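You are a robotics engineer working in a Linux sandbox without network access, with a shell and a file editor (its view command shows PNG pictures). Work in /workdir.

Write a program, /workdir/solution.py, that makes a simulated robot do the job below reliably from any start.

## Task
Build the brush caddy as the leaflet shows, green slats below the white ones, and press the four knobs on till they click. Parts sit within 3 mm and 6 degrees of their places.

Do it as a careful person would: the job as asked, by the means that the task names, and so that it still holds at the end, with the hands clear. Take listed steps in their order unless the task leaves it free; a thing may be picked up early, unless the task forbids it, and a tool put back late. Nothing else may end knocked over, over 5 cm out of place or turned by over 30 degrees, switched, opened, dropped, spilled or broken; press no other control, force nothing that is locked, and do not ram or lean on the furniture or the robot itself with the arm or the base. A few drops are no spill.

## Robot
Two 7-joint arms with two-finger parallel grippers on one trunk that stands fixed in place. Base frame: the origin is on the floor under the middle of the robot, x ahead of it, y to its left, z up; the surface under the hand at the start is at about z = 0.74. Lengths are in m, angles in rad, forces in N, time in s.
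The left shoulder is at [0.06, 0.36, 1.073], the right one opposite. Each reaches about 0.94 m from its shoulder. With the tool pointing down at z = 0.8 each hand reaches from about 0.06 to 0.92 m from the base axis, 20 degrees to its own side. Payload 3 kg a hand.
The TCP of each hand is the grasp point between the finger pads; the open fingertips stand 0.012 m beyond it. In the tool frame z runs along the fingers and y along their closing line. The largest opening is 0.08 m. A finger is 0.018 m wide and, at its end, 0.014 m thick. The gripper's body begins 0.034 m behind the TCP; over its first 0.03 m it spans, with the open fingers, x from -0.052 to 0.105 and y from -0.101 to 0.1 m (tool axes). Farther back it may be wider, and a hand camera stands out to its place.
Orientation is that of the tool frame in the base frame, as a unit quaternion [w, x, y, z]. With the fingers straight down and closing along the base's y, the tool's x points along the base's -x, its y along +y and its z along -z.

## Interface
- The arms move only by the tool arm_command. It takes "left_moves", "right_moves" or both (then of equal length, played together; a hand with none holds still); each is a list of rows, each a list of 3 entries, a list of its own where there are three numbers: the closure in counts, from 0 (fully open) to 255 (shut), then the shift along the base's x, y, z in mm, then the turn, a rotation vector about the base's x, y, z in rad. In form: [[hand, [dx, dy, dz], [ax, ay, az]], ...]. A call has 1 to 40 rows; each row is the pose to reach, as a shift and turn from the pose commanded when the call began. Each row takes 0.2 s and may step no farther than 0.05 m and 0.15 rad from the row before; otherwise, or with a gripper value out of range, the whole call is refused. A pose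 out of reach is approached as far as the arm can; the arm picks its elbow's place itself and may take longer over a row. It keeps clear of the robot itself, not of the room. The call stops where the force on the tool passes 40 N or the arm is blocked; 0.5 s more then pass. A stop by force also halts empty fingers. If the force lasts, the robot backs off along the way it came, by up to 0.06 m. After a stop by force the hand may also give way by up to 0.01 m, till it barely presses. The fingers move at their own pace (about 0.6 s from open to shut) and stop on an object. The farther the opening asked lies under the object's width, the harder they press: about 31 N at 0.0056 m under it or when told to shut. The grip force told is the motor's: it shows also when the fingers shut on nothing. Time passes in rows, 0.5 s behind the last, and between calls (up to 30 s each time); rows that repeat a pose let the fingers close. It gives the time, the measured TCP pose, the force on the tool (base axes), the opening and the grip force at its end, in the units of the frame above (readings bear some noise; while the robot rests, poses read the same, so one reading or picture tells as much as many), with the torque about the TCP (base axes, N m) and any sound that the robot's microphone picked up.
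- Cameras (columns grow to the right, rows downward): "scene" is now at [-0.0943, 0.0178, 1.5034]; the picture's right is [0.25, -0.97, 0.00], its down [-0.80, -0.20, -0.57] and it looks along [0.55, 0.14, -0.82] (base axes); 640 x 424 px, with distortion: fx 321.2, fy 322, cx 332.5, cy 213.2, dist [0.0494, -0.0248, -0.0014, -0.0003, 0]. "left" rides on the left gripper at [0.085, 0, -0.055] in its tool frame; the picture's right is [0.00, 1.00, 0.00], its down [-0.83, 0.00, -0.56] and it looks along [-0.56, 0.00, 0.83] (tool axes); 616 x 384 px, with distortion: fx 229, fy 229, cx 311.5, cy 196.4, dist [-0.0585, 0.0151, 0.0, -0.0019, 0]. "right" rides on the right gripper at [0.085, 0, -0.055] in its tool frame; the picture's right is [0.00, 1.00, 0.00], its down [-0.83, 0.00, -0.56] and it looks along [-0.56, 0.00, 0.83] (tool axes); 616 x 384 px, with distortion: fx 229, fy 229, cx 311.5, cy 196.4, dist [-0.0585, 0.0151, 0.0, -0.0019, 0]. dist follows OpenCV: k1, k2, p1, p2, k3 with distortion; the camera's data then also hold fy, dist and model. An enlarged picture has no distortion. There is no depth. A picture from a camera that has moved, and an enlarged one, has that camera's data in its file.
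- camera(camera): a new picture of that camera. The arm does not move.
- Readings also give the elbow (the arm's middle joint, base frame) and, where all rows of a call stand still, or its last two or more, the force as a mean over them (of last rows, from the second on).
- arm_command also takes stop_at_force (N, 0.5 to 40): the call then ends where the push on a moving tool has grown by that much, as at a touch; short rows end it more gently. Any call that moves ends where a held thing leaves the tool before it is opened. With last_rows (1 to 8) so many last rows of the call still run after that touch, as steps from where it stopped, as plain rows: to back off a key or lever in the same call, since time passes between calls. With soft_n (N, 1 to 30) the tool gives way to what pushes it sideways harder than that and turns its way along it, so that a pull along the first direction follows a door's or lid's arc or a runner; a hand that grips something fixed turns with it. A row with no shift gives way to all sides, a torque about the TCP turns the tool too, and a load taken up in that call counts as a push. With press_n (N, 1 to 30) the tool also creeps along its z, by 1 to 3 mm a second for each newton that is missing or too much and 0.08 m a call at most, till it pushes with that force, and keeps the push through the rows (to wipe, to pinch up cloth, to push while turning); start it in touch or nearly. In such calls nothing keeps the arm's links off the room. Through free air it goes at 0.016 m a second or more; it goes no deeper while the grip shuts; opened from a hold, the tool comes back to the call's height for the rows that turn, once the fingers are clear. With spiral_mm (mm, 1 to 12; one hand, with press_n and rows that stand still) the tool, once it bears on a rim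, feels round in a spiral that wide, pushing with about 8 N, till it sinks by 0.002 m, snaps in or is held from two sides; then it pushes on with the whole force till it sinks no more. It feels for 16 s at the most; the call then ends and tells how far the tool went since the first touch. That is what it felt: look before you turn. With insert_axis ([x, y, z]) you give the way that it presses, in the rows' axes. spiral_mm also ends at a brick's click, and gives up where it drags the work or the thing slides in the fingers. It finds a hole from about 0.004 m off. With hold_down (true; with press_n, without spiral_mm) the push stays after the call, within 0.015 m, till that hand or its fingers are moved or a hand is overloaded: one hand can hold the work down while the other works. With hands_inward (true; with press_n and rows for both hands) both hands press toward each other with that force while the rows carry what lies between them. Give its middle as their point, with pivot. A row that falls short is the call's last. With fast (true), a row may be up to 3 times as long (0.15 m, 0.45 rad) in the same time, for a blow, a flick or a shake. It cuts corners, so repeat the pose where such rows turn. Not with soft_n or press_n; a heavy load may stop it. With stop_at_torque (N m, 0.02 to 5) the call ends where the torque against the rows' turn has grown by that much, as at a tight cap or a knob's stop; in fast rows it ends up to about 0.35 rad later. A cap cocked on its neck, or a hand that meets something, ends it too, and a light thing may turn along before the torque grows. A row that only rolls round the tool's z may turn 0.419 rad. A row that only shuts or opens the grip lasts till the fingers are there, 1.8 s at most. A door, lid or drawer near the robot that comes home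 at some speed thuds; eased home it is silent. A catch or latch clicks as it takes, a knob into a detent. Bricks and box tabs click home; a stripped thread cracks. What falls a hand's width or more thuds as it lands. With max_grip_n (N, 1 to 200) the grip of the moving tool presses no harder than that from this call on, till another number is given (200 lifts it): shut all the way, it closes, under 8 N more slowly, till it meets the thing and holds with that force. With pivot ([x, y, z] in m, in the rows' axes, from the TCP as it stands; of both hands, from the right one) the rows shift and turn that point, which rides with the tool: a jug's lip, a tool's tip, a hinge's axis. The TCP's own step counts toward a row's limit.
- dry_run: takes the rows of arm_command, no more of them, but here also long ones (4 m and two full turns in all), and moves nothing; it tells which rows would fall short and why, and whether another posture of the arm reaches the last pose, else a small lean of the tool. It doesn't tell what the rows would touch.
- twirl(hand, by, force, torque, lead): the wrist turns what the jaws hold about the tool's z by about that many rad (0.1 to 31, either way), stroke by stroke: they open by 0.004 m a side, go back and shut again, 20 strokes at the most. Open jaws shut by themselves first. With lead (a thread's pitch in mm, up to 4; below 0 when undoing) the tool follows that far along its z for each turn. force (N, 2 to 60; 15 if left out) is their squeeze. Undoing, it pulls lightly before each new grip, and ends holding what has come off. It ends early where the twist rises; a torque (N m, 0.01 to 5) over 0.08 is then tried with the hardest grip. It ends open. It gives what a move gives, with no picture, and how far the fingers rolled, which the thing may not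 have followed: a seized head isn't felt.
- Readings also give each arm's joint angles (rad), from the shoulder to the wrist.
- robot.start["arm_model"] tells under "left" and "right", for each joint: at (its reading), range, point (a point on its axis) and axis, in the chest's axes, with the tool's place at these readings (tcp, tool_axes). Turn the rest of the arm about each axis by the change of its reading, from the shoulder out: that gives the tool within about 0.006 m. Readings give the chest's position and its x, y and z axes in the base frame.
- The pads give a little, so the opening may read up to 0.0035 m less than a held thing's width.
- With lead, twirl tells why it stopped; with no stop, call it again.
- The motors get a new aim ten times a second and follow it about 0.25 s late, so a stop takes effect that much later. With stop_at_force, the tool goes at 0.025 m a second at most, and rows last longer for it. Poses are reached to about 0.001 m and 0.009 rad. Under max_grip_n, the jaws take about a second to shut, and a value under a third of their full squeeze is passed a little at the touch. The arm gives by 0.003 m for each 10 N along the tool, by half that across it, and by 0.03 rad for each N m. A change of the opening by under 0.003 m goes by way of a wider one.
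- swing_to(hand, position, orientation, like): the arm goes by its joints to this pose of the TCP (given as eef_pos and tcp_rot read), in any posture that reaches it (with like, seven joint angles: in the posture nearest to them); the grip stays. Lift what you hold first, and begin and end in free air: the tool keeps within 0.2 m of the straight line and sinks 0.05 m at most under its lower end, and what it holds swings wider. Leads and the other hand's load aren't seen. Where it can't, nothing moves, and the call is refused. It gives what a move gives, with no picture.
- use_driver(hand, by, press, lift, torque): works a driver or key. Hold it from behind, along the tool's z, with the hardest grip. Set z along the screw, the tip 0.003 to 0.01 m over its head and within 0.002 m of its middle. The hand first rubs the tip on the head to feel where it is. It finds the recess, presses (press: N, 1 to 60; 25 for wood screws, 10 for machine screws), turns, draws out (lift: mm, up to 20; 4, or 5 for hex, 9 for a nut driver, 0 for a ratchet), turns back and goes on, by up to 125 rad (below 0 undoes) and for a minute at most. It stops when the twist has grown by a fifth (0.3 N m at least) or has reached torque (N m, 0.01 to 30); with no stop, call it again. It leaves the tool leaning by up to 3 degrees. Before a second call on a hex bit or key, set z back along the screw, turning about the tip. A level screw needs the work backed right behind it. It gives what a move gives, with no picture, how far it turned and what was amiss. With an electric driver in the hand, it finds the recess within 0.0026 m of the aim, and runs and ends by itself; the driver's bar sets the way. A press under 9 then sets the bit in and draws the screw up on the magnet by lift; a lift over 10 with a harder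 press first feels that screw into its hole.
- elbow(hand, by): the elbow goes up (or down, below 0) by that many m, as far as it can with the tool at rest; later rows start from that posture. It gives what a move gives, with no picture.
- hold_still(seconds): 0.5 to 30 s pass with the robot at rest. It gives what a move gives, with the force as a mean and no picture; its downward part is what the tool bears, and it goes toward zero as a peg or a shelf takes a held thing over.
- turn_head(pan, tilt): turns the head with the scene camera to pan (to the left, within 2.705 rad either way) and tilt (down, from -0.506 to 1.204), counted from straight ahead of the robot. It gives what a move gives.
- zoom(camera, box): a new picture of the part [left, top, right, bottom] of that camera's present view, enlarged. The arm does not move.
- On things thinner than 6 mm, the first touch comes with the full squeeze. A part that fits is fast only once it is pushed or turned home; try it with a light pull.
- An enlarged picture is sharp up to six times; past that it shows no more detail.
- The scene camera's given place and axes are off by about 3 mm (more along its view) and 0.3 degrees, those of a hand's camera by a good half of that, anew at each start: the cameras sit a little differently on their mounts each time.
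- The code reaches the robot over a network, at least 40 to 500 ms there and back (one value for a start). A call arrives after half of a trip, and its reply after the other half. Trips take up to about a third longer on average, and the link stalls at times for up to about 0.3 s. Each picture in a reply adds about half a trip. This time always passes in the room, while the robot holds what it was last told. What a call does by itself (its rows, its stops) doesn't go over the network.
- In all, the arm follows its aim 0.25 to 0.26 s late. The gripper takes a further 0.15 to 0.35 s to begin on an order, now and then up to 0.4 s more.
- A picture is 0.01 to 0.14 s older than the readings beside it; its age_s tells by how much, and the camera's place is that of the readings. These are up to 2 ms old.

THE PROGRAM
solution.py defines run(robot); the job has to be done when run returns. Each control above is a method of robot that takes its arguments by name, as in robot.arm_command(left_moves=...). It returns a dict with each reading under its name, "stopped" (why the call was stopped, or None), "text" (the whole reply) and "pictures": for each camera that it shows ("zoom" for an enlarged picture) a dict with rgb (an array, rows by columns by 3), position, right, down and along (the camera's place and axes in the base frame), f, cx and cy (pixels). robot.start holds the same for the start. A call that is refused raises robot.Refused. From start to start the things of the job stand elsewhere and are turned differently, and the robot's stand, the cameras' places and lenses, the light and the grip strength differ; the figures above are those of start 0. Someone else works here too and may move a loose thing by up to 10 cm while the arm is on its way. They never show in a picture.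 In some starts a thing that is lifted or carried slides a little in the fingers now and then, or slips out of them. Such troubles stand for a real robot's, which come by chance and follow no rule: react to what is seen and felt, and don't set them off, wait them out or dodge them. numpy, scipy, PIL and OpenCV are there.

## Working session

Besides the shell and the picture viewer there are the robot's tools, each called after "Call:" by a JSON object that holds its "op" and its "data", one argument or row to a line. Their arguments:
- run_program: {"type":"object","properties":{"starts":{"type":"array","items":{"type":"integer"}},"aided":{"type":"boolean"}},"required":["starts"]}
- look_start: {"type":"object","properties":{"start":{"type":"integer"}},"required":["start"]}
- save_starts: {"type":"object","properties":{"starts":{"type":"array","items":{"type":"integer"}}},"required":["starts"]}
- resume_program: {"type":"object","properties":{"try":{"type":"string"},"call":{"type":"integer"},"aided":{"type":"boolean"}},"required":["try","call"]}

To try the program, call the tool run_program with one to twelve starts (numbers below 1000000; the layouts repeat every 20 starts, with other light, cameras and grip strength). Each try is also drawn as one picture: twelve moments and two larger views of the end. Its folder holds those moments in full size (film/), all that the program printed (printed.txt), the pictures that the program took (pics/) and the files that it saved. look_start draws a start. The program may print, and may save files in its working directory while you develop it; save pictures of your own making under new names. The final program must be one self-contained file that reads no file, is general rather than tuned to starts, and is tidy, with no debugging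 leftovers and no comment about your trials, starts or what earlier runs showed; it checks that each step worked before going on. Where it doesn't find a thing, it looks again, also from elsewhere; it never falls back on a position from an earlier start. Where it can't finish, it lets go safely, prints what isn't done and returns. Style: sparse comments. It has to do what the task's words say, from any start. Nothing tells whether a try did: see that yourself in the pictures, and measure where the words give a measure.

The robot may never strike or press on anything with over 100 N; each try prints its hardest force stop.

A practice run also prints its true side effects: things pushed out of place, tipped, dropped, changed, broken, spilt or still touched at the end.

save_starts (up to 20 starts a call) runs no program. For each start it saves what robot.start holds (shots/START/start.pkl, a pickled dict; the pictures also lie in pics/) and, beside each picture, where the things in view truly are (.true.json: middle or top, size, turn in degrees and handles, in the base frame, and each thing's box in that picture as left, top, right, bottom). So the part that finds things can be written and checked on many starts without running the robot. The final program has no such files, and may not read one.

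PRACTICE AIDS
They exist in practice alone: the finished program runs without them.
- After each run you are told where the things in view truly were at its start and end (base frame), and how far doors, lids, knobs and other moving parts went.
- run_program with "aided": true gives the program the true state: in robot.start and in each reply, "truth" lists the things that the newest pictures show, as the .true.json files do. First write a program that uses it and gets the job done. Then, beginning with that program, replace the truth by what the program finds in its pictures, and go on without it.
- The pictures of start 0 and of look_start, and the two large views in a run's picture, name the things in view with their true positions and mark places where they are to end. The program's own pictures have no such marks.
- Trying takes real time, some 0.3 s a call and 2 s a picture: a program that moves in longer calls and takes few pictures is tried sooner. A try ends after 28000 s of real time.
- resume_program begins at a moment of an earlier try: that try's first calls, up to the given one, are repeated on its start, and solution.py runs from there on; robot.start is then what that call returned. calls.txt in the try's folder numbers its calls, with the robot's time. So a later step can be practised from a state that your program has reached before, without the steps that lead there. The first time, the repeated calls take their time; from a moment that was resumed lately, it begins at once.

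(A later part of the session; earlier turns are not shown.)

```bash
cd /workdir; cat src/30_view* src/40_find*
```

```text
# ---------------------------------------------------------------- pictures

def lookup(image, uv):
    """Bilinear samples of an image at pixel positions (..., 2)."""
    flat = np.ascontiguousarray(uv, np.float32).reshape(-1, 2)
    padded = np.pad(flat, ((0, -len(flat) % 1024 or 1024), (0, 0))).reshape(-1, 1024, 2)
    out = cv2.remap(image, padded, None, cv2.INTER_LINEAR, borderMode=cv2.BORDER_REPLICATE)
    return out.reshape((-1,) + image.shape[2:])[:len(flat)].reshape(uv.shape[:-1] + image.shape[2:])


class View:
    """An undistorted picture with its camera, a map for each colour and what of the robot is in the way."""

    def __init__(self, picture, camera, mounts, screen):
        self.camera, self.mounts, self.screen = camera, mounts, screen
        axes = np.column_stack([picture[k] for k in ("right", "down", "along")])
        self.told = frame(picture["position"], Rotation.from_matrix(axes).as_matrix())
        self.f, self.c = picture["f"], np.array([picture["cx"], picture["cy"]])
        self.image = cv2.GaussianBlur(picture["rgb"].astype(np.float32), (0, 0), 0.7)
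        self.size = np.array(self.image.shape[1::-1])
        self.colours = self.classify()

    @property
    def T(self):
        return self.told @ self.mounts[self.camera]

    def classify(self):
        some = self.image[::4, ::4].reshape(-1, 3) + 1
        grey = some[(some.min(1) > 0.72 * some.max(1)) & (some.max(1) > 30) & (some.max(1) < 150)]
        cast = np.median(grey / grey.mean(1, keepdims=True), 0) if len(grey) > 300 else np.ones(3)
        r, g, b = cv2.split((self.image / cast).astype(np.float32))

        def tint(excess, level, low, high):
            strongest = cv2.dilate(excess, np.ones((5, 5), np.uint8))
            return ramp(excess / (level + 15), low, high) * ramp(excess / np.maximum(strongest, 1), 0.25, 0.55)

        green = tint(g - np.maximum(r, b), g, 0.06, 0.14)
        wood = tint(r - b, r, 0.15, 0.25) * ramp((r - g) / (r + 15), 0.02, 0.06)
        light = (r + g + b) / 3
        small = cv2.resize(light, None, fx=0.25, fy=0.25, interpolation=cv2.INTER_AREA)
        span = int(np.clip(0.07 * self.f / max(self.told[2, 3] - TABLE, 0.1) / 4, 7, 60)) | 1
        ground = cv2.morphologyEx(small, cv2.MORPH_OPEN, np.ones((span, span), np.uint8))
        ground = cv2.resize(cv2.blur(ground, (3, 3)), light.shape[::-1])
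        tinted = ramp(np.maximum(g - np.maximum(r, b) - 0.06 * g, r - b - 0.16 * r), 0, 12)
        white = (1 - tinted) * ramp(light - ground, 30, 60) * ramp(light, 85, 115) * tint(light - ground, 0, 0, 1)
        card = cv2.morphologyEx(np.clip(ramp(light, 90, 120) + green + wood, 0, 1), cv2.MORPH_CLOSE, np.ones((5, 5), np.uint8))
        return dict(green=green, wood=wood, white=white, card=card, bare=np.clip(1 - green - wood - white, 0, 1))

    def project(self, P):
        T = self.T
        Q = (P - T[:3, 3]) @ T[:3, :3]
        depth = np.maximum(Q[..., 2], 1e-3)
        return self.c + self.f * Q[..., :2] / depth[..., None], depth

    def within(self, uv, border=2):
        return ((uv > border) & (uv < self.size - 1 - border)).all(-1)

    def shows(self, P, others):
        keep = self.within(self.project(P)[0])
        keep[keep] = ~Boxes.join([self.screen, others]).hide(P[keep], self.T[:3, 3])
        return keep

    def eye(self, thing):
        return apply(inv(thing.T), self.T[None, :3, 3])[0]

    def edges(self, thing, others):
        P, D, out, outline = thing.shape.edges_from(self.eye(thing))
        R = thing.T[:3, :3].T
        P, D, out = apply(thing.T, P), D @ R, out @ R
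        keep = self.shows(P + 0.3 * MM * out, others)
        return P[keep], D[keep], out[keep], outline[keep]

    def faces(self, thing, others):
        P, N, area = thing.shape.faces_from(self.eye(thing))
        P = apply(thing.T, P)
        if thing.colour == "white":  # its shaded sides are as grey as the table
            area = area * (0.15 + 0.85 * ramp(N @ thing.T[2, :3], 0, 0.7))
        keep = self.shows(P, others)
        return P[keep], area[keep]

    def normals(self, P, D, out):
        uv, depth = self.project(P)
        along = unit(self.project(P + D * MM)[0] - uv)
        normal = along[:, ::-1] * [1, -1]
        normal *= np.sign(((self.project(P + out * MM)[0] - uv) * normal).sum(1, keepdims=True))
        return uv, depth, along, normal

    def match(self, thing, others, reach):
        """For each visible edge point: how far outward the picture's edge lies, and how clear it is."""
        P, D, out, outline = self.edges(thing, others)
        if not len(P):
            return None
        uv, depth, along, normal = self.normals(P, D, out)
        scale = self.f / depth
        spread = np.maximum(reach * scale, 1.0)[:, None]
        n = int(min(2 * spread.max(), 40)) + 4
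        steps = np.arange(-n, n + 1.0)
        line = uv[:, None] + steps[:, None] * normal[:, None]
        colour = sum(lookup(self.image, line + k * along[:, None]) for k in (-1.5, 0, 1.5)) / 3
        own = lookup(self.colours[thing.colour], line)
        slope = np.linalg.norm(colour[:, 4:-2] - colour[:, 2:-4], axis=2)
        level = colour[:, 3:-3].mean(2) + 40
        inner, outer = own[:, :-6], own[:, 6:]
        if thing.colour == "white":
            inner = np.maximum(inner, 0.5 * (colour[:, :-6].mean(2) > colour[:, 6:].mean(2)))
        fitting = np.where(outline[:, None], (0.1 + inner) * (1.3 - outer), 0.1 + 0.5 * np.minimum(inner, outer))
        left, here, right = slope[:, :-2], slope[:, 1:-1], slope[:, 2:]
        clear = (ramp(slope / level, 0.02, 0.5) ** 0.5 * fitting)[:, 1:-1] * ((here >= left) & (here > right))
        steps = steps[4:-4]
        best = (clear * np.exp(-0.5 * (steps / spread) ** 2) * (np.abs(steps) < 2.5 * spread)).argmax(1)
        pick = np.arange(len(P)), best
        bend = np.minimum(left[pick] - 2 * here[pick] + right[pick], -1e-6)
        offset = steps[best] + np.clip(0.5 * (left[pick] - right[pick]) / bend, -0.5, 0.5)
        T = self.T
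        pull = np.column_stack([normal, -((uv - self.c) * normal).sum(1) / self.f]) @ T[:3, :3].T
        return dict(P=P, pull=pull, miss=offset / scale, clear=np.minimum(clear[pick], 1) * (best > 0),
                    pixel=1 / scale, outline=outline)


# ---------------------------------------------------------------- fitting models to pictures

FLAT = (0, 1, 5)
IN_JAWS = (0, 2, 4)
WIDE, TIGHT = (4, 2.5, 1.5, 0.8, 0.5), (1.2, 0.8, 0.5)


def lever(m, origin, axes):
    """Change of each edge's miss with a shift and turn about the origin, in the given axes."""
    return np.hstack([m["pull"] @ axes, np.cross(m["P"] - origin, m["pull"]) @ axes])


def trust(m, reach):
    noise = 0.25 * MM + 0.4 * m["pixel"]
    width = np.maximum(reach, 1.2 * noise)
    return m["clear"] * np.where(m["outline"], 1, 0.4) / (1 + (m["miss"] / width) ** 2) ** 2 / noise ** 2


def matches(views, group, things, reach):
    for thing in group:
        others = hulls(things, [thing]) if len(group) == 1 else Boxes.join(
            [t.shape.body.at(t.T) if t in group else t.hull() for t in things if t is not thing])
        for view in views:
            m = view.match(thing, others, reach)
            if m:
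                yield view, m


def refine(views, group, things, axes, loose, reaches=WIDE):
    """Moves the group as one body onto the pictures' edges. loose: how far it may be off along each of the axes."""
    origin, total = group[0].centre(), np.zeros(6)
    prior = np.diag(1 / np.maximum(loose, 1e-6) ** 2)
    for reach in np.array(reaches) * MM:
        found = [m for _, m in matches(views, group, things, reach)]
        if not found:
            return
        m = {k: np.concatenate([f[k] for f in found]) for k in found[0]}
        J, miss, step = lever(m, origin, axes), m["miss"], np.zeros(6)
        for share in (1.5, 1, 0.7, 0.5):
            w = trust(dict(m, miss=miss - J @ step), reach * share) / 4
            step = np.linalg.solve(J.T * w @ J + prior, J.T @ (w * miss) - prior @ total)
        total += step
        basis = frame(origin, axes)
        for thing in group:
            thing.T = basis @ nudge(step) @ inv(basis) @ thing.T
        origin = origin + axes @ step[:3]


def hits(m, slack):
    return (np.abs(m["miss"]) < slack + 0.6 * m["pixel"]) * ramp(m["clear"], 0.03, 0.15)


def agreement(views, thing, things, slack=0.5 * MM):
    """Share of the thing's expected edges that is seen."""
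    seen = np.concatenate([[0], *(hits(m, slack) for _, m in matches(views, [thing], things, slack))])
    return seen.mean()


def best_fit(views, thing, things, axes, loose, tries):
    """Fits from each (pose, reaches, handicap) and keeps the fit that agrees best with the pictures; tells how well."""
    fits = []
    for T, reaches, handicap in tries:
        thing.T = T
        refine(views, [thing], things, axes, loose, reaches)
        share = agreement(views, thing, things)
        fits.append((share - handicap, share, thing.T))
    _, share, thing.T = max(fits, key=lambda fit: fit[0])
    return share


def support(views, group, things, axes, free, slack=0.7 * MM):
    """Share of the expected edges that is seen, in the worst-supported direction, and share of the right colour."""
    found = [m for _, m in matches(views, group, things, slack)]
    if not found:
        return 0.0, 0.0
    m = {k: np.concatenate([f[k] for f in found]) for k in found[0]}
    J = lever(m, group[0].centre(), axes)[:, free]
    J = J / np.where(np.array(free) > 2, group[0].shape.radius, 1)
    w = np.where(m["outline"], 1, 0.3)
    edges = eigh(J.T * (w * hits(m, slack)) @ J, J.T * w @ J + 0.3 * np.eye(len(free)), eigvals_only=True)[0]
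    good = total = 1e-12
    for thing, view in itertools.product(group, views):
        P, area = view.faces(thing, hulls(things, [thing]))
        good += area @ lookup(view.colours[thing.colour], view.project(P)[0])
        total += area.sum()
    return edges, good / (total + 20 * MM ** 2)


def calibrate(views, floor, things, mounts):
    """Corrects how the cameras sit on their mounts, from views of the caddy's floor."""
    names = sorted({v.camera for v in views})
    loose = np.r_[0.02, 0.02, 1e-4, 1e-5, 1e-5, 0.1, np.tile([0.002, 0.002, 0.005, 0.004, 0.004, 0.004], len(names))]
    prior, total = np.diag(1 / loose ** 2), np.zeros(len(loose))
    for reach in np.array([5, 4, 3, 2, 1.5, 1.2, 1, 0.8, 0.6, 0.5]) * MM:
        H, b = prior.copy(), -prior @ total
        for view, m in matches(views, [floor], things, reach):
            J = np.zeros((len(m["P"]), len(loose)))
            k = 6 + 6 * names.index(view.camera)
            J[:, :6] = lever(m, floor.T[:3, 3], floor.T[:3, :3])
            J[:, k:k + 6] = -lever(m, view.T[:3, 3], view.T[:3, :3])
            w = trust(m, reach) / 4
            H += J.T * w @ J
            b += J.T @ (w * m["miss"])
        step = np.linalg.solve(H, b)
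        total += step
        floor.T = floor.T @ nudge(step[:6])
        for name, d in zip(names, step[6:].reshape(-1, 6)):
            mounts[name] = mounts[name] @ nudge(d)



# ---------------------------------------------------------------- finding things

CELL = 2 * MM
ORIGIN, CELLS = np.array([0.14, -0.72]), (480, 720)


class Scan:
    """What a set of views tells about level slices of the room over the table."""

    def __init__(self, views):
        self.views, self.slices, self.known = views, {}, []
        self.open = [self.unscreened(v) for v in views]

    def explain(self, known):
        self.slices, self.known = {}, list(known)

    @staticmethod
    def unscreened(view):
        w, h = view.size
        uv = np.stack(np.meshgrid(np.arange(2, w, 4), np.arange(2, h, 4)), -1)
        rays = np.dstack([(uv - view.c) / view.f, np.ones(uv.shape[:2])])
        hidden = view.screen.hide(apply(view.T, rays.reshape(-1, 3) * 0.4), view.T[:3, 3])
        return cv2.resize(cv2.erode((~hidden).reshape(uv.shape[:2]).astype(np.float32), None), (w, h))

    def slice(self, colour, height):
        """How surely each cell at that height is filled with that colour."""
        if (colour, height) not in self.slices:
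            least, total, count = np.ones(CELLS, np.float32), 0, 0
            for view, clear in zip(self.views, self.open):
                K = np.array([[view.f, 0, view.c[0]], [0, view.f, view.c[1]], [0, 0, 1]])
                plane = np.array([[0, CELL, ORIGIN[0]], [CELL, 0, ORIGIN[1]], [0, 0, TABLE + height], [0, 0, 1]])
                H = K @ inv(view.T)[:3] @ plane
                clear = clear.copy()
                for box in hulls([t for t in self.known if t.colour in (colour, "card")]).corners():
                    outline = np.clip(view.project(box)[0], -2e4, 2e4).round().astype(np.int32)
                    cv2.fillConvexPoly(clear, cv2.convexHull(outline), 0)
                maps = cv2.merge([view.colours[colour], view.colours["bare"], clear])
                own, bare, seen = cv2.split(cv2.warpPerspective(maps, H, CELLS[::-1], flags=cv2.INTER_LINEAR | cv2.WARP_INVERSE_MAP))
                seen *= H[2, 0] * np.arange(CELLS[1]) + H[2, 1] * np.arange(CELLS[0])[:, None] + H[2, 2] > 0.05
                least = np.minimum(least, 1 - seen * (1 - own) * (0.3 + 0.6 * bare))
                total, count = total + seen * own, count + seen
            self.slices[colour, height] = least * total / (count + 0.2)
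        return self.slices[colour, height]

    def guesses(self, shape, colour, rest, height, taken, many):
        """The likeliest poses of a shape at rest, by its cross-section at that height."""
        filled = self.slice(colour, height)
        middle = shape.section.at(rest).corners().reshape(-1, 3)
        rest = shifted(rest, -(middle.min(0) + middle.max(0)) / 2 * [1, 1, 0])
        section = shape.section.at(rest)
        reach = np.linalg.norm(section.corners()[..., :2], axis=2).max()
        n = int(reach / CELL) + 6
        grid = np.stack(np.meshgrid(*[np.arange(-n, n + 1) * CELL] * 2, height, indexing="ij"), -1).reshape(-1, 3)
        inside = section.contain(grid).reshape(2 * n + 1, -1).astype(np.float32)
        ring = cv2.dilate(inside, cv2.getStructuringElement(cv2.MORPH_ELLIPSE, (9, 9))) - inside
        kernel = inside / inside.sum() - 0.8 * ring / ring.sum()
        span = 180 if np.abs(inside - inside[::-1, ::-1]).sum() < 0.1 * inside.sum() else 360
        best, yaws = np.full(CELLS, -1.0, np.float32), np.zeros(CELLS, np.float32)
        for yaw in np.arange(-90, span - 90, max(5 * MM / reach / DEG, 2.5)):
            turned = cv2.warpAffine(kernel, cv2.getRotationMatrix2D((n, n), yaw, 1), kernel.shape)
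            score = cv2.filter2D(filled, -1, turned, borderType=cv2.BORDER_CONSTANT)
            yaws[score > best] = yaw
            best = np.maximum(best, score)
        cells = np.argwhere((best == ndimage.maximum_filter(best, 9)) & (best > 0.12))
        cells = cells[np.argsort(-best[tuple(cells.T)])]
        spots = np.column_stack([ORIGIN + cells * CELL, np.full(len(cells), TABLE)])
        free = ~taken.contain(spots + Z * height)
        return [shifted(turn(Z, yaws[tuple(c)]) @ rest, p) for c, p in zip(cells[free][:many], spots[free])]

    def candidates(self, shape, colour, things, many):
        taken = Boxes.join([hulls([t for t in things if RACK not in (t.shape, shape) and t.shape is not HOLDER]), BASES])
        found = [T for rest, cut in shape.rests for T in self.guesses(shape, colour, rest, cut, taken, many)]
        if shape is HANDLE:
            found += self.guesses(HOLDER, colour, np.eye(4), 11 * MM, taken, many)
        return [Thing(shape, colour, T) for T in found]

    def near(self, thing):
        return sorted(self.views, key=lambda v: np.linalg.norm(v.told[:3, 3] - thing.centre()))[:6]


def rack_of(thing, things):
    foot = np.array([[*thing.centre()[:2], TABLE + 5 * MM]])
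    racks = [t for t in things if t.shape is RACK and t.shape.section.at(t.T).contain(foot)[0]]
    return racks[0] if racks and thing.shape in (LONG, SHORT) and abs(thing.T[2, 2]) > 0.9 else None


def ground(thing, things):
    """Sets a thing down on the table, or in the rack or holder that it stands in."""
    low = apply(thing.T, thing.shape.tips)[:, 2].min()
    lift = 5 * MM if thing.shape is HANDLE and thing.T[2, 2] > 0.9 else 4 * MM if rack_of(thing, things) else 0
    thing.T = shifted(thing.T, Z * (TABLE + lift - low))


def settle_on(views, thing, things, reaches, loose=0.01, sink=0.0):
    """Fits a thing that rests on the table; tells how well the pictures bear it out."""
    free = (0, 1) if thing.shape is KNOB else FLAT
    refine(views, [thing], things, np.eye(3), np.array([loose, loose, sink, 0, 0, 0.2 * (5 in free)]), reaches)
    edges, colour = support(views, [thing], things, np.eye(3), free, max(reaches[-1], 0.7) * MM)
    return np.sqrt(max(edges, 0)) * colour


def clash(thing, things):
    nested = [t for t in things if {t.shape, thing.shape} in ({RACK, LONG}, {RACK, SHORT}, {HOLDER, HANDLE})]
    return thing.hull().gap(hulls(things, [thing, *nested])) < -4 * MM


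def identify(views, wanted, known):
    """The wanted things (shape, colour, count) that the views show besides the known ones, the clearest first."""
    scan, things = Scan(views), list(known)
    left = {(shape, colour): count for shape, colour, count in wanted}
    stages = (FLOOR, HANDLE), (LONG, RAIL), (SHORT,), (RACK, POST), (KNOB,)
    for bar, stage in [(0.3, (LEAFLET,)), *itertools.product((0.64, 0.55, 0.45, 0.35), stages)]:
        scan.explain(things)
        rated = []
        for (shape, colour), count in left.items():
            for thing in scan.candidates(shape, colour, things, count + 3) if count and shape in stage else ():
                ground(thing, things)
                if not clash(thing, things):
                    reaches = (15, 10, 6, 4, 2, 1.5) if shape in (LEAFLET, HANDLE) else (5, 3, 2, 1.5)
                    sink = 3 * MM if shape in (LONG, SHORT, LEAFLET) and thing.T[2, 2] > 0.9 else 0
                    thing.fit = settle_on(scan.near(thing), thing, things, reaches, 0.02, sink)
                    rated.append(thing)
        for thing in sorted(rated, key=lambda t: -t.fit):
            key = thing.shape, thing.colour
            ok = left[key] and thing.fit > bar and not clash(thing, things)
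            DEBUG.append((thing, ok, clash(thing, things)))
            if ok:
                left[key] -= 1
                things.append(thing)
                if thing.shape is HANDLE and all(t.shape is not HOLDER for t in things):
                    things.append(Thing(HOLDER, "wood", shifted(thing.T, -5 * MM * Z)))
    for thing in things[len(known):]:
        if thing.shape in (LONG, SHORT):
            ground(thing, things)
    return things[len(known):]


DEBUG = []
PARTS = [(POST, "wood", 4), (LONG, "green", 2), (SHORT, "green", 2), (LONG, "white", 2), (SHORT, "white", 2),
         (HANDLE, "wood", 1), (RAIL, "green", 2), (KNOB, "white", 4)]
SETTING = [(LEAFLET, "card", 1), (FLOOR, "wood", 1), (RACK, "wood", 2)]
BASES = Boxes.spans(*mirror("y", (-100, 135, 260, 460, 700, 900), (-50, 135, 240, 480, 900, 1150)))
```

```bash
cd /workdir; cat dev/hooks.py dev/build.py dev/tl.py dev/show.py dev/lg.sh dev/cut.sh dev/sub.py; ls runs | tail -20; ls runs/017_start80 runs/017_start80/film
```

```text
import pickle, time, traceback
np.set_printoptions(precision=2, suppress=True, linewidth=200, legacy="1.25")
_J = []
_N = dict(calls=0, pics=0)
def note(*a):
    f = lambda x: f"{x:.2f}" if isinstance(x, float) else str(x)
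    with open('log.txt', 'a') as o:
        o.write(f"{_J[0].rig.read['clock']:7.1f} c{_N['calls']} p{_N['pics']} " + ' '.join(map(f, a)) + '\n')
def delta(A, B):
    D = inv(A) @ B
    return f"d{(D[:3, 3] / MM).round(1)} r{(rotvec(D[:3, :3]) / DEG).round(1)}"
def state(job):
    idx = lambda t: job.things.index(t) if t in job.things else None
    return dict(things=[(t.shape.name, t.colour, t.T.copy()) for t in job.things], mounts=dict(job.rig.mounts), bias=dict(job.rig.bias),
                closure=dict(job.rig.closure), slots=[idx(s.thing) for st in job.steps for s in st], calls=_N['calls'],
                held={h: (idx(t), G) for h, (t, G) in job.held.items()},
                read={k: v for k, v in job.rig.read.items() if k not in ('pictures', 'truth')})
class _Spy:
    def __init__(s, robot):
        s.r, s.start, s.Refused = robot, robot.start, robot.Refused
    def __getattr__(s, k):
        def call(**kw):
            r = getattr(s.r, k)(**kw)
            _N['calls'] += 1
            if k == 'zoom':
                _N['pics'] += 1
                p = dict(r['pictures']['zoom']); p['rgb'] = cv2.imencode('.jpg', p['rgb'], [1, 95])[1]
                with open('shots.pkl', 'ab') as o:
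                    pickle.dump(dict(state(_J[0]), pic=p, hand=kw['camera'], n=_N['pics']), o)
            elif r.get('stopped') or r.get('heard'):
                note('   >', k, {a: b for a, b in kw.items() if 'moves' not in a}, (r.get('stopped') or '')[11:75], '|', r.get('heard'), [r.get(h + '_wrist_force') for h in HANDS if h + '_moves' in kw])
            with open('replies.txt', 'a') as o:
                o.write(f"#{_N['calls']} {k} {({a: (len(b) if 'moves' in a else b) for a, b in kw.items()})}\n{r['text']}\n")
            return r
        return call
_init = Job.__init__
def _spied(self, robot):
    _J[:] = [self]
    _init(self, _Spy(robot))
Job.__init__ = _spied
_run = run
def run(robot):
    try:
        _run(robot)
    except Exception:
        note("CRASH", traceback.format_exc()); print("CRASH", traceback.format_exc()[-300:])
import sys,glob,re
src=''.join(open(f).read() for f in sorted(glob.glob('/workdir/src/*.py')))
if sys.argv[1:]==['final']:
    src=''.join(l for l in src.splitlines(True) if not l.lstrip().startswith(('note(','DEBUG')))
else:
    src+='\n\n'+open('/workdir/dev/hooks.py').read()+''.join('\n\n'+open(f).read() for f in sys.argv[1:])
open('/workdir/solution.py','w').write(src); compile(src,'solution.py','exec'); print(len(src.splitlines()),'lines')
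import glob,pickle,sys,time
for f in sorted(glob.glob('/workdir/src/[1-6]*.py')): exec(compile(open(f).read(),f,'exec'))
np.set_printoptions(precision=2,suppress=True,linewidth=200)
def qpose(rd,h):
    q=rd[h+'_tcp_rot']; return frame(rd[h+'_eef_pos'],Rotation.from_quat(q[1:]+q[:1]).as_matrix())
def loadviews(D):
    mounts={c:np.eye(4) for c in ('left','right','scene')}; out=[]
    for v in D['views']:
        h=v['hand']; rd=v['read']; o=OTHER[h]
        scr=Boxes.join([Boxes.join([WRIST,fingers(rd[h+'_grip_width']).grown(1.5*MM)]).at(qpose(rd,h)) , gripper(rd[o+'_grip_width']).at(qpose(rd,o))])
        V=View(v['pic'],h,mounts,scr); V.tag=v['tag']; out.append(V)
    return out,mounts
def truththings(tr):
    out=[]
    for t in tr:
        n=t['name']; c=np.array(t['centre']); R=turn(Z,t['yaw'])
        sh={'caddy floor':FLOOR,'grooved post':POST,'long slat':LONG,'short slat':SHORT,'handle board':HANDLE,'top rail':RAIL}[n]
        if sh is RAIL: R=R@turn(Z,90)
        if t['tilt']>45: R=R@turn(X,90)
        T=shifted(R,c-R[:3,:3]@sh.middle)
        out.append(Thing(sh,'wood' if sh in(FLOOR,POST,HANDLE) else 'green',T))
    return out
def draw(view,things,which=None,scale=1,crop=None):
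    im=cv2.resize(np.clip(view.image,0,255).astype(np.uint8),None,fx=scale,fy=scale,interpolation=cv2.INTER_CUBIC)
    for t in (which or things):
        P,D,out,ol=view.edges(t,hulls(things,[t]))
        for (u,v),o in zip(view.project(P)[0],ol):
            cv2.circle(im,(int(((u+.5)*scale-.5)*16),int(((v+.5)*scale-.5)*16)),12,(255,0,0) if o else (0,200,255),-1,cv2.LINE_AA,4)
    return im
def save(name,ims,cols=2):
    h=max(i.shape[0] for i in ims); w=max(i.shape[1] for i in ims)
    W=np.zeros((h*((len(ims)+cols-1)//cols),w*cols,3),np.uint8)
    for k,i in enumerate(ims): W[k//cols*h:k//cols*h+i.shape[0],k%cols*w:k%cols*w+i.shape[1]]=i
    cv2.imwrite('/workdir/pics/'+name+'.png',W[:,:,::-1])
def classim(v):
    c=v.colours; return (np.clip(c['green'][...,None]*[0,255,0]+c['wood'][...,None]*[255,120,0]+c['white'][...,None]*[255,255,255],0,255)).astype(np.uint8)
def dims(pairs,ncoef=None):
    # least-squares offset of each model face (folded by sign) from edge misses. pairs: (view, thing, things)
    rows=[];keys={}
    for v,t,th in pairs:
        m=v.match(t,hulls(th,[t]),1.0*MM)
        if not m: continue
        L=apply(inv(t.T),m['P']); g=m['pull']@t.T[:3,:3]; E=t.shape.edges
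        idx=np.linalg.norm(L[:,None]-E[None,:,0],axis=2).argmin(1)
        for i,j in enumerate(idx):
            if m['clear'][i]<.15 or not m['outline'][i]: continue
            r={}
            for n in E[j,2:]:
                k=int(abs(n).argmax()); c=E[j,0,k]*1000
                fold=t.shape is POST or (k==2 and t.shape in (FLOOR,HANDLE,RACK,HOLDER,LEAFLET))
                key=('xyz'[k],round(c if fold else abs(c),1)); r[keys.setdefault(key,len(keys))]=g[i,k]*(1 if fold else np.sign(c))
            rows.append((r,m['miss'][i]*1000))
    A=np.zeros((len(rows),len(keys)));b=np.array([r[1] for r in rows])
    for i,(r,_) in enumerate(rows):
        for k,x in r.items(): A[i,k]=x
    w=np.ones(len(b))
    for it in range(10):
        x=np.linalg.solve(A.T*w@A+.5*np.eye(len(keys)),A.T@(w*b)); w=1/(1+((b-A@x)/.25)**2)
    return ' '.join(f'{k[0]}{k[1]}:{x[i]:+.2f}({(A[:,i]**2).sum():.0f})' for k,i in sorted(keys.items()))
def rec(s): return pickle.load(open([f for f in sorted(glob.glob(f'/workdir/runs/0*_start{s}/data.pkl')) if '011_' not in f][-1],'rb'))
SH={s.name:s for s in (FLOOR,POST,LONG,SHORT,HANDLE,RAIL,KNOB,RACK,HOLDER,LEAFLET)}
def load(s): return [Thing(SH[n],c,T) for n,c,T in pickle.load(open(f'/workdir/pics/things{s}.pkl','rb'))]
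def armsof(s):
    class R: start=rec(s)['start']
    return Rig(R).arms
def topmap(things,label,S=330):
    im=np.full((int(.85*S),int(1.3*S),3),60,np.uint8)
    px=lambda P:np.column_stack([(0.65-P[:,1])*S,(1.0-P[:,0])*S]).astype(np.int32)
    col=dict(green=(60,200,90),white=(240,240,240),wood=(200,140,70),card=(120,120,200))
    for t in sorted(things,key=lambda t:t.shape not in (LEAFLET,RACK,HOLDER,FLOOR)):
        for b in t.hull().corners():
            c=col[t.colour]
            if t.shape in(RACK,HOLDER): c=(110,60,40)
            cv2.fillConvexPoly(im,cv2.convexHull(px(b)),c)
    cv2.putText(im,label,(4,16),0,.55,(255,255,0),1); im[:,-1]=0; im[-1]=0
    return im
def shots(run):
    out={}
    with open(glob.glob(f'/workdir/runs/{run}*/shots.pkl')[0],'rb') as f:
        while 1:
            try: d=pickle.load(f); out[d['n']]=d
            except EOFError: return out
def restore(d):
    h=d['hand']; o=OTHER[h]; rd=d['read']; p=dict(d['pic']); p['rgb']=cv2.imdecode(p['rgb'],1)
    v=View(p,h,d['mounts'],None); tool=v.told@inv(CAMERA)
    v.screen=Boxes.join([Boxes.join([WRIST,fingers(rd[h+'_grip_width']).grown(1.5*MM)]).at(tool),gripper(rd[o+'_grip_width']).at(qpose(rd,o)@d['bias'][o])])
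    things=[Thing(SH[n],c,T) for n,c,T in d['things']]; v.tool=tool
    for hh,(i,G) in d['held'].items(): things[i].T=(tool if hh==h else qpose(rd,hh)@d['bias'][hh])@G
    return v,things
def delta(A, B):
    D = inv(A) @ B
    return f"d{(D[:3, 3] / MM).round(1)} r{(rotvec(D[:3, :3]) / DEG).round(1)}"
def draw(view,things,which=None,scale=1):
    im=cv2.resize(np.clip(view.image,0,255).astype(np.uint8),None,fx=scale,fy=scale,interpolation=cv2.INTER_CUBIC)
    for t in (things if which is None else which):
        P,D,out,ol=view.edges(t,Boxes.join([x.shape.body.at(x.T) if x.shape is not LEAFLET else x.hull() for x in things if x is not t]))
        for (u,v),o in zip(view.project(P)[0],ol):
            cv2.circle(im,(int(((u+.5)*scale-.5)*16),int(((v+.5)*scale-.5)*16)),14,(255,0,0) if o else (0,200,255),-1,cv2.LINE_AA,4)
    return im
def replies(run):
    out=[]
    for blk in open(glob.glob(f'/workdir/runs/{run}*/replies.txt')[0]).read().split('\n#'):
        L=blk.split('\n'); d={'head':L[0]}
        for l in L[1:]:
            if ': ' in l:
                k,v=l.split(': ',1)
                try: d[k]=eval(v)
                except Exception: d[k]=v
        out.append(d)
    return out
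# python3 dev/show.py RUN scale cols n1 n2 ...   (n with suffix r = raw)
exec(open('/workdir/dev/tl.py').read())
S=shots(sys.argv[1]); ims=[]
for a in sys.argv[4:]:
    v,things=restore(S[int(a.rstrip('r'))]); im=draw(v,things,[] if a[-1]=='r' else None); k=float(sys.argv[2])*616/im.shape[1]
    im=draw(v,things,[] if a[-1]=='r' else None,k); cv2.putText(im,a,(4,16),0,.55,(255,255,0),1); ims.append(im)
save('show',ims,int(sys.argv[3])); print(v.size,v.f)
#!/bin/bash
# dev/lg.sh RUN [pattern] : key events of a run's logs
for d in /workdir/runs/$1*; do echo "== $(basename $d)"; grep -E "${2:-TROUBLE|GAVE|CRASH|DONE|CLEAR|DRAG|SET DOWN|gone|found|missing|aimed [1-9]|thud|pressed}" $d/log.txt | cut -c1-${W:-170}; done
#!/bin/bash
# dev/cut.sh RUN t0 t1 [exclude]
awk -v a=$2 -v b=$3 '$1>=a && $1<=b' /workdir/runs/$1*/log.txt | grep -vE "${4:-XXXX}" | sed -E "s/\{'soft_n': 30, 'stop_at_force': ([0-9]+)\} row ([0-9]+) \((left|right) hand\): the force on the tool changed by a.*\| /g\1 row\2 /; s/np.float64//g; s/ +/ /g; s/\[ /[/g" | cut -c1-${W:-150}
def sub(f,a,b,n=1):
    f=[g for g in __import__('glob').glob('/workdir/src/*.py')+__import__('glob').glob('/workdir/dev/*.py') if g.split('/')[-1].startswith(f)][0]
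    s=open(f).read(); assert s.count(a)>=1,(f,a); assert n==0 or s.count(a)==1,('many',f,a)
    open(f,'w').write(s.replace(a,b))
013_start53
013_start54
013_start55
013_start56
013_start57
013_start58
013_start59
014_start64
014_start68
014_start74
014_start78
015_start64
015_start74
016_start74
017_start80
017_start84
017_start88
017_start89
017_start94
017_start98
runs/017_start80:
calls.txt
film
film.png
log.txt
pics
printed.txt
replies.txt
shots.pkl
solution.py

runs/017_start80/film:
00_0s.png
01_56s.png
02_92s.png
03_146s.png
04_216s.png
05_298s.png
06_415s.png
07_581s.png
08_801s.png
09_938s.png
10_1094s.png
11_1267s.png
```

View /workdir/start0/pics/000_scene.png

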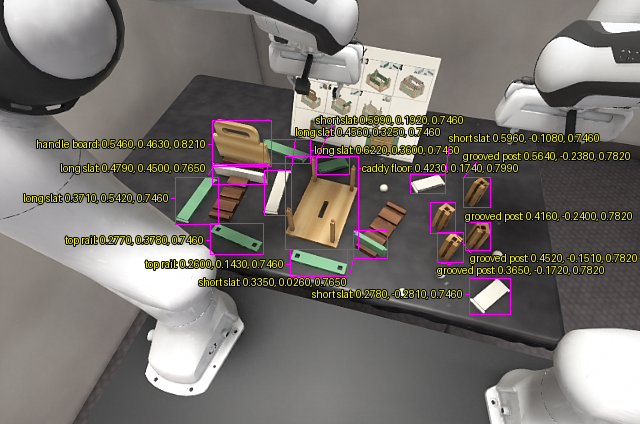

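```bash
cd /workdir; dev/cut.sh 017_start84 500 700; echo; dev/cut.sh 017_start88 1040 1200; echo; dev/cut.sh 017_start94 980 1100
```

```text
 517.6 c247 p64 caddy d[-0.8 -0.9 0. ] r[0. -0. 0.2] 0.68 0.95
 517.6 c247 p64 found green short slat [0.47 -0.37 0.75] [-0. 1. 0.] 0.79;
 517.6 c247 p64 missing []
 517.6 c247 p64 PLAN green short slat [0.47 -0.37 0.75] 15.28 ['r510', 'l401']
 517.6 c247 p64 elbow before [-0.73 -0.84 0. 2.67 -0. 1.31 -0.73] [-2.61 1.4 2.35 2.58 -0.8 1.8 0.14]
 525.9 c248 p64 elbow after [-2.85 1.19 2.43 2.62 -0.65 1.6 -0.04]
 533.7 c250 p64 travel right 28 [0.45 -0.39 0.8 ] off 3.25 0.17 dq 1.36
 533.7 c251 p65 spot green short slat 0.88 0.84 d[0.8 0. 1. ] r[-0. 0.4 -0. ]
 538.8 c254 p66 spot green short slat 0.91 0.86 d[0.2 0. -0.1] r[0. -0. -0.]
 540.9 c255 p66 closed 34.60 [-1. 0.3 1. ] d[0.2 -0.3 -0.2] r[0.3 0.1 -0.5]
 543.2 c256 p66 ON (11.5, ['r0', 'l405'], array([-92., 0., 33.]))
 543.2 c256 p66 meeting [0.85] [0.33 0.12 0.9 ]
 543.2 c256 p66 elbow before [-0.11 0.26 0.01 2.64 1.79 0.41 0.49] [-1.39 0.69 1.09 2.82 0.47 -0.23 1.4 ]
 545.5 c257 p66 elbow after [-1.34 0.63 0.93 2.84 -0.06 -0.23 1.83]
 552.7 c259 p66 travel right 24 [0.35 0.1 0.89] off 2.94 0.30 dq 1.40
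 557.9 c261 p66 travel left 15 [0.36 0.18 0.93] off 2.76 0.11 dq 0.54
 557.9 c262 p67 held 1 d[-1.6 -0.1 -0.5] r[0. -2.6 0. ] 0.91 0.91
 562.3 c265 p68 held 1 d[-0.5 0. -0.3] r[-0. -0.1 -0. ] 0.93 0.93
 566.7 c267 p68 closed 11.40 [-0.9 0. -0.4] d[0.4 -0.3 0.3] r[0.3 -0.1 -0. ]
 570.4 c269 p68 elbow before [0.71 0.23 0.04 2.33 1.4 0.93 0.04] [-0.6 0.99 1.33 2.46 0.07 0.29 0.86]
 572.9 c270 p68 elbow after [0.04 0.3 0.74 2.34 1.27 0.76 0.08]
 572.9 c270 p68 TROUBLE the right hand has no free way
 572.9 c270 p68 TROUBLE the right hand has no free way
 572.9 c270 p68 TROUBLE the right hand has no free way
 572.9 c270 p68 TROUBLE the right hand has no free way
 572.9 c270 p68 TROUBLE the right hand has no free way
 572.9 c270 p68 GAVE UP the right hand has no free way

 1047.7 c546 p134 travel right 23 [0.28 -0.56 1.12] off 2.18 0.15 dq 0.44
 1058.4 c549 p134 travel left 39 [0.24 -0.13 0.8 ] off 4.32 0.05 dq 0.34
 1058.4 c550 p135 spot white short slat 0.76 0.85 d[2. 0. 0.7] r[-0. -0.1 -0. ]
 1063.2 c553 p136 spot white short slat 0.76 0.62 d[1. 0. -0.4] r[-0. -0. 0.]
 1065.4 c554 p136 closed 34.30 [0.3 0.1 0.4] d[1.1 -0.3 0.3] r[-0.1 0.3 0.1]
 1067.9 c555 p136 ON (8.7, ['l0', 'r269'], array([92., 0., 75.]))
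 1067.9 c555 p136 meeting [0.75] [0.33 -0.12 0.9 ]
 1078.0 c558 p136 travel left 34 [0.36 -0.1 0.89] off 1.19 0.21 dq 0.60
 1082.9 c560 p136 travel right 15 [0.35 -0.18 0.94] off 2.86 0.15 dq 0.17
 1082.9 c561 p137 held 1 d[-0.3 0.1 -0.5] r[-0. -0.2 -0. ] 0.95 0.95
 1086.7 c564 p138 held 1 d[0.2 0.2 -0.2] r[-0. -0.1 -0. ] 0.94 0.94
 1090.4 c566 p138 closed 11.60 [-0.1 0.3 -0.3] d[0.8 0.5 -0.1] r[-0.1 -0. -0.4]
 1094.2 c568 p138 TROUBLE the left hand has no free way
 1094.2 c568 p138 TROUBLE the left hand has no free way
 1094.2 c568 p138 GAVE UP the left hand has no free way

 984.5 c520 p137 caddy d[-0.1 0. 0. ] r[-0. 0. 0.] 0.52 0.77
 984.5 c520 p137 PLAN white short slat [0.73 -0.29 0.75] 9.77 ['r249', 'l144']
 984.5 c520 p137 elbow before [-0.73 -0.84 0. 2.67 -0. 1.31 -0.74] [-2.63 1.39 2.36 2.59 -0.79 1.79 0.12]
 989.5 c521 p137 elbow after [-2.85 1.2 2.43 2.62 -0.65 1.61 -0.05]
 995.6 c523 p137 travel right 21 [0.74 -0.31 0.8 ] off 1.72 0.19 dq 0.82
 995.6 c524 p138 spot white short slat 0.81 0.72 d[-0.7 0. -0.1] r[0. -0.1 0. ]
 1000.1 c527 p139 spot white short slat 0.67 0.71 d[-0.1 0. 0.2] r[-0. 0. 0.]
 1001.5 c528 p139 closed 34.10 [-0.4 -1.3 1.2] d[0. -0. 0.] r[0.1 -0.3 -0.1]
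 1003.6 c529 p139 ON (8.1, ['r0', 'l146'], array([92., 0., 75.]))
 1003.6 c529 p139 meeting [0.43] [0.33 0. 0.89]
 1009.6 c531 p139 travel right 18 [0.35 -0.02 0.9 ] off 1.73 0.37 dq 1.93
 1015.1 c533 p139 travel left 18 [0.35 0.06 0.94] off 4.53 0.53 dq 0.09
 1015.1 c534 p140 held 1 d[-1.8 0. 0.6] r[0. 0.1 -0. ] 0.80 0.80
 1018.8 c537 p141 held 1 d[-0. -0. -0.1] r[0. -0.1 0. ] 0.84 0.84
 1022.7 c539 p141 closed 11.10 [-0.8 -0.3 2.1] d[-0.1 0.1 -0.5] r[0. -0.2 0. ]
 1026.0 c541 p141 elbow before [0.64 -0.06 -0.01 2.67 1.45 0.79 -0.24] [-1.09 0.94 1.43 2.8 -0.36 0.16 0.97]
 1028.7 c542 p141 elbow after [-1.23 0.23 1.86 2.68 1.33 0.59 -0.2 ]
 1028.7 c542 p141 TROUBLE the right hand has no free way
 1028.7 c542 p141 elbow before [0.64 -0.06 -0.01 2.67 1.45 0.79 -0.24] [-1.23 0.23 1.86 2.68 1.33 0.59 -0.2 ]
 1030.2 c543 p141 elbow after [-1.46 0.13 2.09 2.68 1.4 0.69 -0.23]
 1030.2 c543 p141 TROUBLE the right hand has no free way
 1030.2 c543 p141 GAVE UP the right hand has no free way
```

```bash
cd /workdir; dev/cut.sh 017_start80 1090 1300; echo; dev/cut.sh 017_start98 470 640; echo; dev/cut.sh 017_start89 290 400
```

```text
 1094.2 c611 p130 ON (0.0, ['l0'], array([92., 0., 103.]))
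 1098.4 c613 p130 travel left 12 [0.51 0.14 0.93] off 0.67 0.19 dq 0.24
 1098.4 c614 p131 caddy d[-0.5 0. 0. ] r[-0. 0. 0.2] 0.74 0.87
 1098.4 c614 p131 held 1 d[0.5 0.3 -0.6] r[-0.2 -0.4 0.2] 0.91 0.91
 1102.7 c617 p132 caddy d[0.2 -0.1 0. ] r[0. 0. 0.1] 0.77 0.86
 1102.7 c617 p132 held 1 d[-0. 0.1 -0.1] r[0. 0. -0.] 0.90 0.90
 1104.0 c618 p132 aimed 0 d[0.3 -0.2 0.1] r[-0.2 -0.2 0.4]
 1104.0 c619 p132 > arm_command g4 row8 None [[0.4, 0.1, -1.1]]
 1106.1 c619 p132 down 9.13 of 0.00 [0.4 0.1 -1.1] [-0.03 0.04 0.01] 
 1108.1 c622 p133 caddy d[-0.7 -0. 0. ] r[0. 0. -0.1] 0.74 0.85
 1108.1 c622 p133 held 1 d[0.3 0.1 -0.2] r[0. -0.3 -0.1] 0.92 0.92
 1109.2 c623 p133 aimed 1 d[-0. -0.4 -0.3] r[-0.3 -0.5 0.2]
 1109.2 c624 p133 > arm_command g4 row8 None [[0.0, 0.1, -0.4]]
 1111.5 c624 p133 down -0.08 of 0.00 [0. 0.1 -0.4] [0.01 0. -0.01] 
 1116.8 c628 p134 caddy d[-0.2 0.3 0. ] r[0. -0. -0.1] 0.78 0.88
 1116.8 c628 p134 seated d[0. 0. -0.1] r[0. 0. -0.2] 0.93
 1116.8 c628 p134 DRAG top rail [0.28 0.38 0.75] (14.42255819162051, [('right', array([0.3 , 0.37])), ('left', array([0.3 , 0.37]))])
 1126.5 c630 p134 travel left 20 [0.28 0.56 1.12] off 1.53 0.13 dq 0.55
 1126.5 c630 p134 TROUBLE the right hand has no free way
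 1146.0 c648 p142 caddy d[-0.5 0.4 0. ] r[-0. 0. 0.1] 0.66 0.90
 1146.0 c648 p142 DRAG top rail [0.28 0.38 0.75] (20.07936994629409, [('right', array([0.27, 0.32])), ('left', array([0.27, 0.31]))])
 1146.0 c648 p142 TROUBLE the right hand has no free way
 1172.3 c666 p150 caddy d[-0.1 -0. 0. ] r[0. -0. -0.1] 0.68 0.91
 1172.3 c666 p150 DRAG top rail [0.28 0.38 0.75] None
 1172.3 c666 p150 TROUBLE there is no way to take a top rail
 1204.5 c684 p158 caddy d[0.1 -0. 0. ] r[-0. 0. 0.1] 0.69 0.90
 1204.5 c684 p158 DRAG top rail [0.28 0.38 0.75] (20.032510012847382, [('right', array([0.27, 0.32])), ('left', array([0.27, 0.32]))])
 1204.5 c684 p158 elbow before [-0.74 -0.84 -0. 2.67 0. 1.31 -0.74] [-1.8 -1.23 0.73 2.61 0.68 1.64 -1.46]
 1213.2 c685 p158 elbow after [-0.88 -0.85 0.11 2.67 0.09 1.32 -0.83]
 1213.2 c685 p158 TROUBLE the right hand has no free way
 1232.0 c703 p166 caddy d[-0.1 0. 0. ] r[-0. 0. 0.] 0.65 0.91
 1232.0 c703 p166 DRAG top rail [0.28 0.38 0.75] None
 1232.0 c703 p166 TROUBLE there is no way to take a top rail
 1266.9 c721 p174 caddy d[0.1 -0.2 0. ] r[-0. 0. -0.] 0.68 0.90
 1266.9 c721 p174 DRAG top rail [0.28 0.38 0.75] (20.01433005184528, [('right', array([0.27, 0.32])), ('left', array([0.27, 0.31]))])
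 1266.9 c721 p174 TROUBLE the right hand has no free way
 1266.9 c721 p174 GAVE UP the right hand has no free way

 476.8 c217 p54 down 0.02 of 0.00 [-0.1 0.3 -0.1] [0.04 -0.03 -0.01] 
 482.3 c221 p55 caddy d[0.1 1.1 0. ] r[0. 0. -0.4] 0.85 0.99
 482.3 c221 p55 seated d[-0.5 0.2 -0.6] r[-0. -0. 0.3] 0.99
 482.3 c221 p55 PLAN green short slat [0.46 -0.27 0.75] 11.72 ['r254', 'l145']
 495.0 c223 p55 travel left 25 [0.28 0.56 1.12] off 1.03 0.11 dq 0.15
 504.6 c226 p55 travel right 33 [0.47 -0.3 0.8 ] off 0.49 0.07 dq 0.25
 504.6 c227 p56 spot green short slat 0.91 0.85 d[0.2 0. -1.7] r[0. -0. 0.]
 509.7 c230 p57 spot green short slat 0.93 0.91 d[0. 0. -0.3] r[0. -0.1 -0. ]
 511.5 c231 p57 closed 34.50 [0. -0.7 0.6] d[0.4 0. 0.3] r[-0.2 -0.1 0.2]
 513.7 c232 p57 ON (9.4, ['r0', 'l147'], array([-92., 0., 33.]))
 513.7 c232 p57 meeting [0.21] [0.41 0. 0.89]
 520.2 c234 p57 travel right 17 [0.43 -0.02 0.91] off 1.04 0.49 dq 0.58
 520.2 c234 p57 TROUBLE the left hand has no free way
 520.2 c234 p57 SET DOWN green short slat [0.42 0.18 0.75] 1.97
 527.0 c236 p57 travel right 15 [0.45 0.18 0.79] off 0.72 0.44 dq 0.22
 529.3 c238 p57 > arm_command g3 row6 None [[0.6, 0.0, 1.1]]
 536.4 c242 p58 spot green short slat 0.91 0.86 d[0.4 0. -0.9] r[0. 0.1 0. ]
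 544.3 c244 p58 travel right 26 [0.28 -0.56 1.12] off 0.90 0.18 dq 0.62
 569.1 c262 p66 caddy d[-0.6 1.4 0. ] r[-0. 0. 0.5] 0.70 0.94
 569.1 c262 p66 PLAN green short slat [0.35 -0.16 0.75] 11.72 ['r510', 'l401']
 583.3 c264 p66 travel right 24 [0.35 -0.13 0.8 ] off 0.54 0.61 dq 0.40
 583.3 c265 p67 spot green short slat 0.90 0.89 d[-0.2 0. -1.5] r[0. -0.3 -0. ]
 588.4 c268 p68 spot green short slat 0.90 0.85 d[0.5 0. -0.2] r[0. 0.2 -0. ]
 590.4 c269 p68 closed 34.30 [-0.2 -0.2 0.5] d[0.2 0.6 -0.2] r[0. 0.6 -0. ]
 592.6 c270 p68 ON (9.6, ['r0', 'l405'], array([-92., 0., 33.]))
 592.6 c270 p68 meeting [0.24] [0.41 0. 0.89]
 600.7 c272 p68 travel right 25 [0.43 -0.02 0.9 ] off 0.68 0.17 dq 0.24
 600.7 c272 p68 TROUBLE the left hand has no free way
 600.7 c272 p68 SET DOWN green short slat [0.42 -0.24 0.75] 1.95
 607.6 c274 p68 travel right 15 [0.45 -0.24 0.79] off 1.37 0.19 dq 0.01
 609.8 c276 p68 > arm_command g3 row5 None [[-0.2, -0.3, 0.9]]
 616.8 c280 p69 spot green short slat 0.95 0.91 d[1.1 0. 1. ] r[0. -0.5 -0. ]
 623.1 c282 p69 travel right 18 [0.28 -0.56 1.12] off 0.66 0.49 dq 0.57

 294.9 c131 p33 travel left 20 [0.38 -0.08 0.96] off 1.38 0.15 dq 2.47
 294.9 c132 p34 caddy d[-0.4 0.8 -0. ] r[0. -0. 0.] 0.90 1.00
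 294.9 c132 p34 held 1 d[-0.2 -0.1 0.4] r[-0. 0.2 -0. ] 0.95 0.95
 298.2 c135 p35 caddy d[-0.1 0.2 -0. ] r[0. -0. -0.] 0.91 1.00
 298.2 c135 p35 held 1 d[0.1 -0. -0.1] r[-0. 0. 0.] 0.96 0.96
 300.1 c136 p35 aimed 0 d[-0.3 -0.4 -0.1] r[-0.1 0.3 -0.2]
 310.2 c138 p35 down 3.34 of 3.00 [1.4 0.2 -0.2] [0. -0.01 -0.01] 
 316.7 c142 p36 caddy d[-0.1 0. 0. ] r[0. -0. -0.1] 0.91 1.00
 316.7 c142 p36 seated d[-0.1 -0.1 0.9] r[0.1 -0.1 0. ] 0.90
 316.7 c142 p36 PLAN post [0.28 -0.37 0.78] 4.31 ['l16']
 316.7 c142 p36 elbow before [1. 0.34 -0.01 2.07 -0.17 0.96 -0.47] [-1.45 -0.45 2.4 2.07 0.18 0.96 -0.72]
 318.7 c143 p36 elbow after [-1.6 -0.4 2.57 2.07 0.08 0.95 -0.65]
 323.0 c145 p36 travel left 14 [0.28 -0.37 0.86] off 64.82 14.86 dq 2.91
 323.0 c145 p36 TROUBLE the left hand did not get through (None)
 323.0 c145 p36 elbow before [1.17 0.78 0.03 1.37 0.19 1.09 -1.6 ] [-1.71 -0.81 2.8 1.35 0.48 1.15 -1.74]
 324.1 c146 p36 elbow after [-1.71 -0.81 2.8 1.35 0.48 1.15 -1.74]
 331.8 c148 p36 travel left 28 [0.28 0.56 1.12] off 2.97 0.33 dq 2.37
 355.6 c166 p44 caddy d[-0.2 -0.2 -0. ] r[0. 0. 0.] 0.80 0.99
 355.6 c166 p44 PLAN post [0.28 -0.37 0.78] 4.29 ['l8']
 355.6 c166 p44 elbow before [-0.73 -0.85 -0. 2.67 0. 1.32 -0.74] [-2.46 1.55 2.35 2.56 -0.86 1.94 0.25]
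 359.1 c167 p44 elbow after [-2.83 1.21 2.43 2.61 -0.65 1.63 -0.03]
 359.1 c167 p44 TROUBLE the left hand has no free way
 384.7 c185 p52 caddy d[0. -0.3 0. ] r[0. 0. -0.] 0.78 0.99
 384.7 c185 p52 PLAN post [0.28 -0.37 0.78] 7.90 ['r9']
 391.4 c187 p52 travel right 12 [0.28 -0.37 0.86] off 1.75 0.44 dq 1.46
 391.4 c188 p53 spot post 0.97 0.94 d[-0.4 0.6 -0. ] r[0. -0. 90.1]
 391.4 c188 p53 PLAN post [0.28 -0.37 0.78] 9.13 ['r20']
 391.4 c188 p53 elbow before [0. -0.23 0.01 2.94 -0.13 0.94 -0.1 ] [-1.17 -0.85 1.47 2.89 0.78 1.22 -0.81]
 394.2 c189 p53 elbow after [-0.6 -0.28 0.68 2.94 0.09 0.93 -0.27]
 397.5 c191 p53 travel right 6 [0.28 -0.37 0.86] off 1.36 0.14 dq 0.72
 397.5 c192 p54 spot post 0.96 0.93 d[-0.1 -0. -0. ] r[0. 0. 0.]
```

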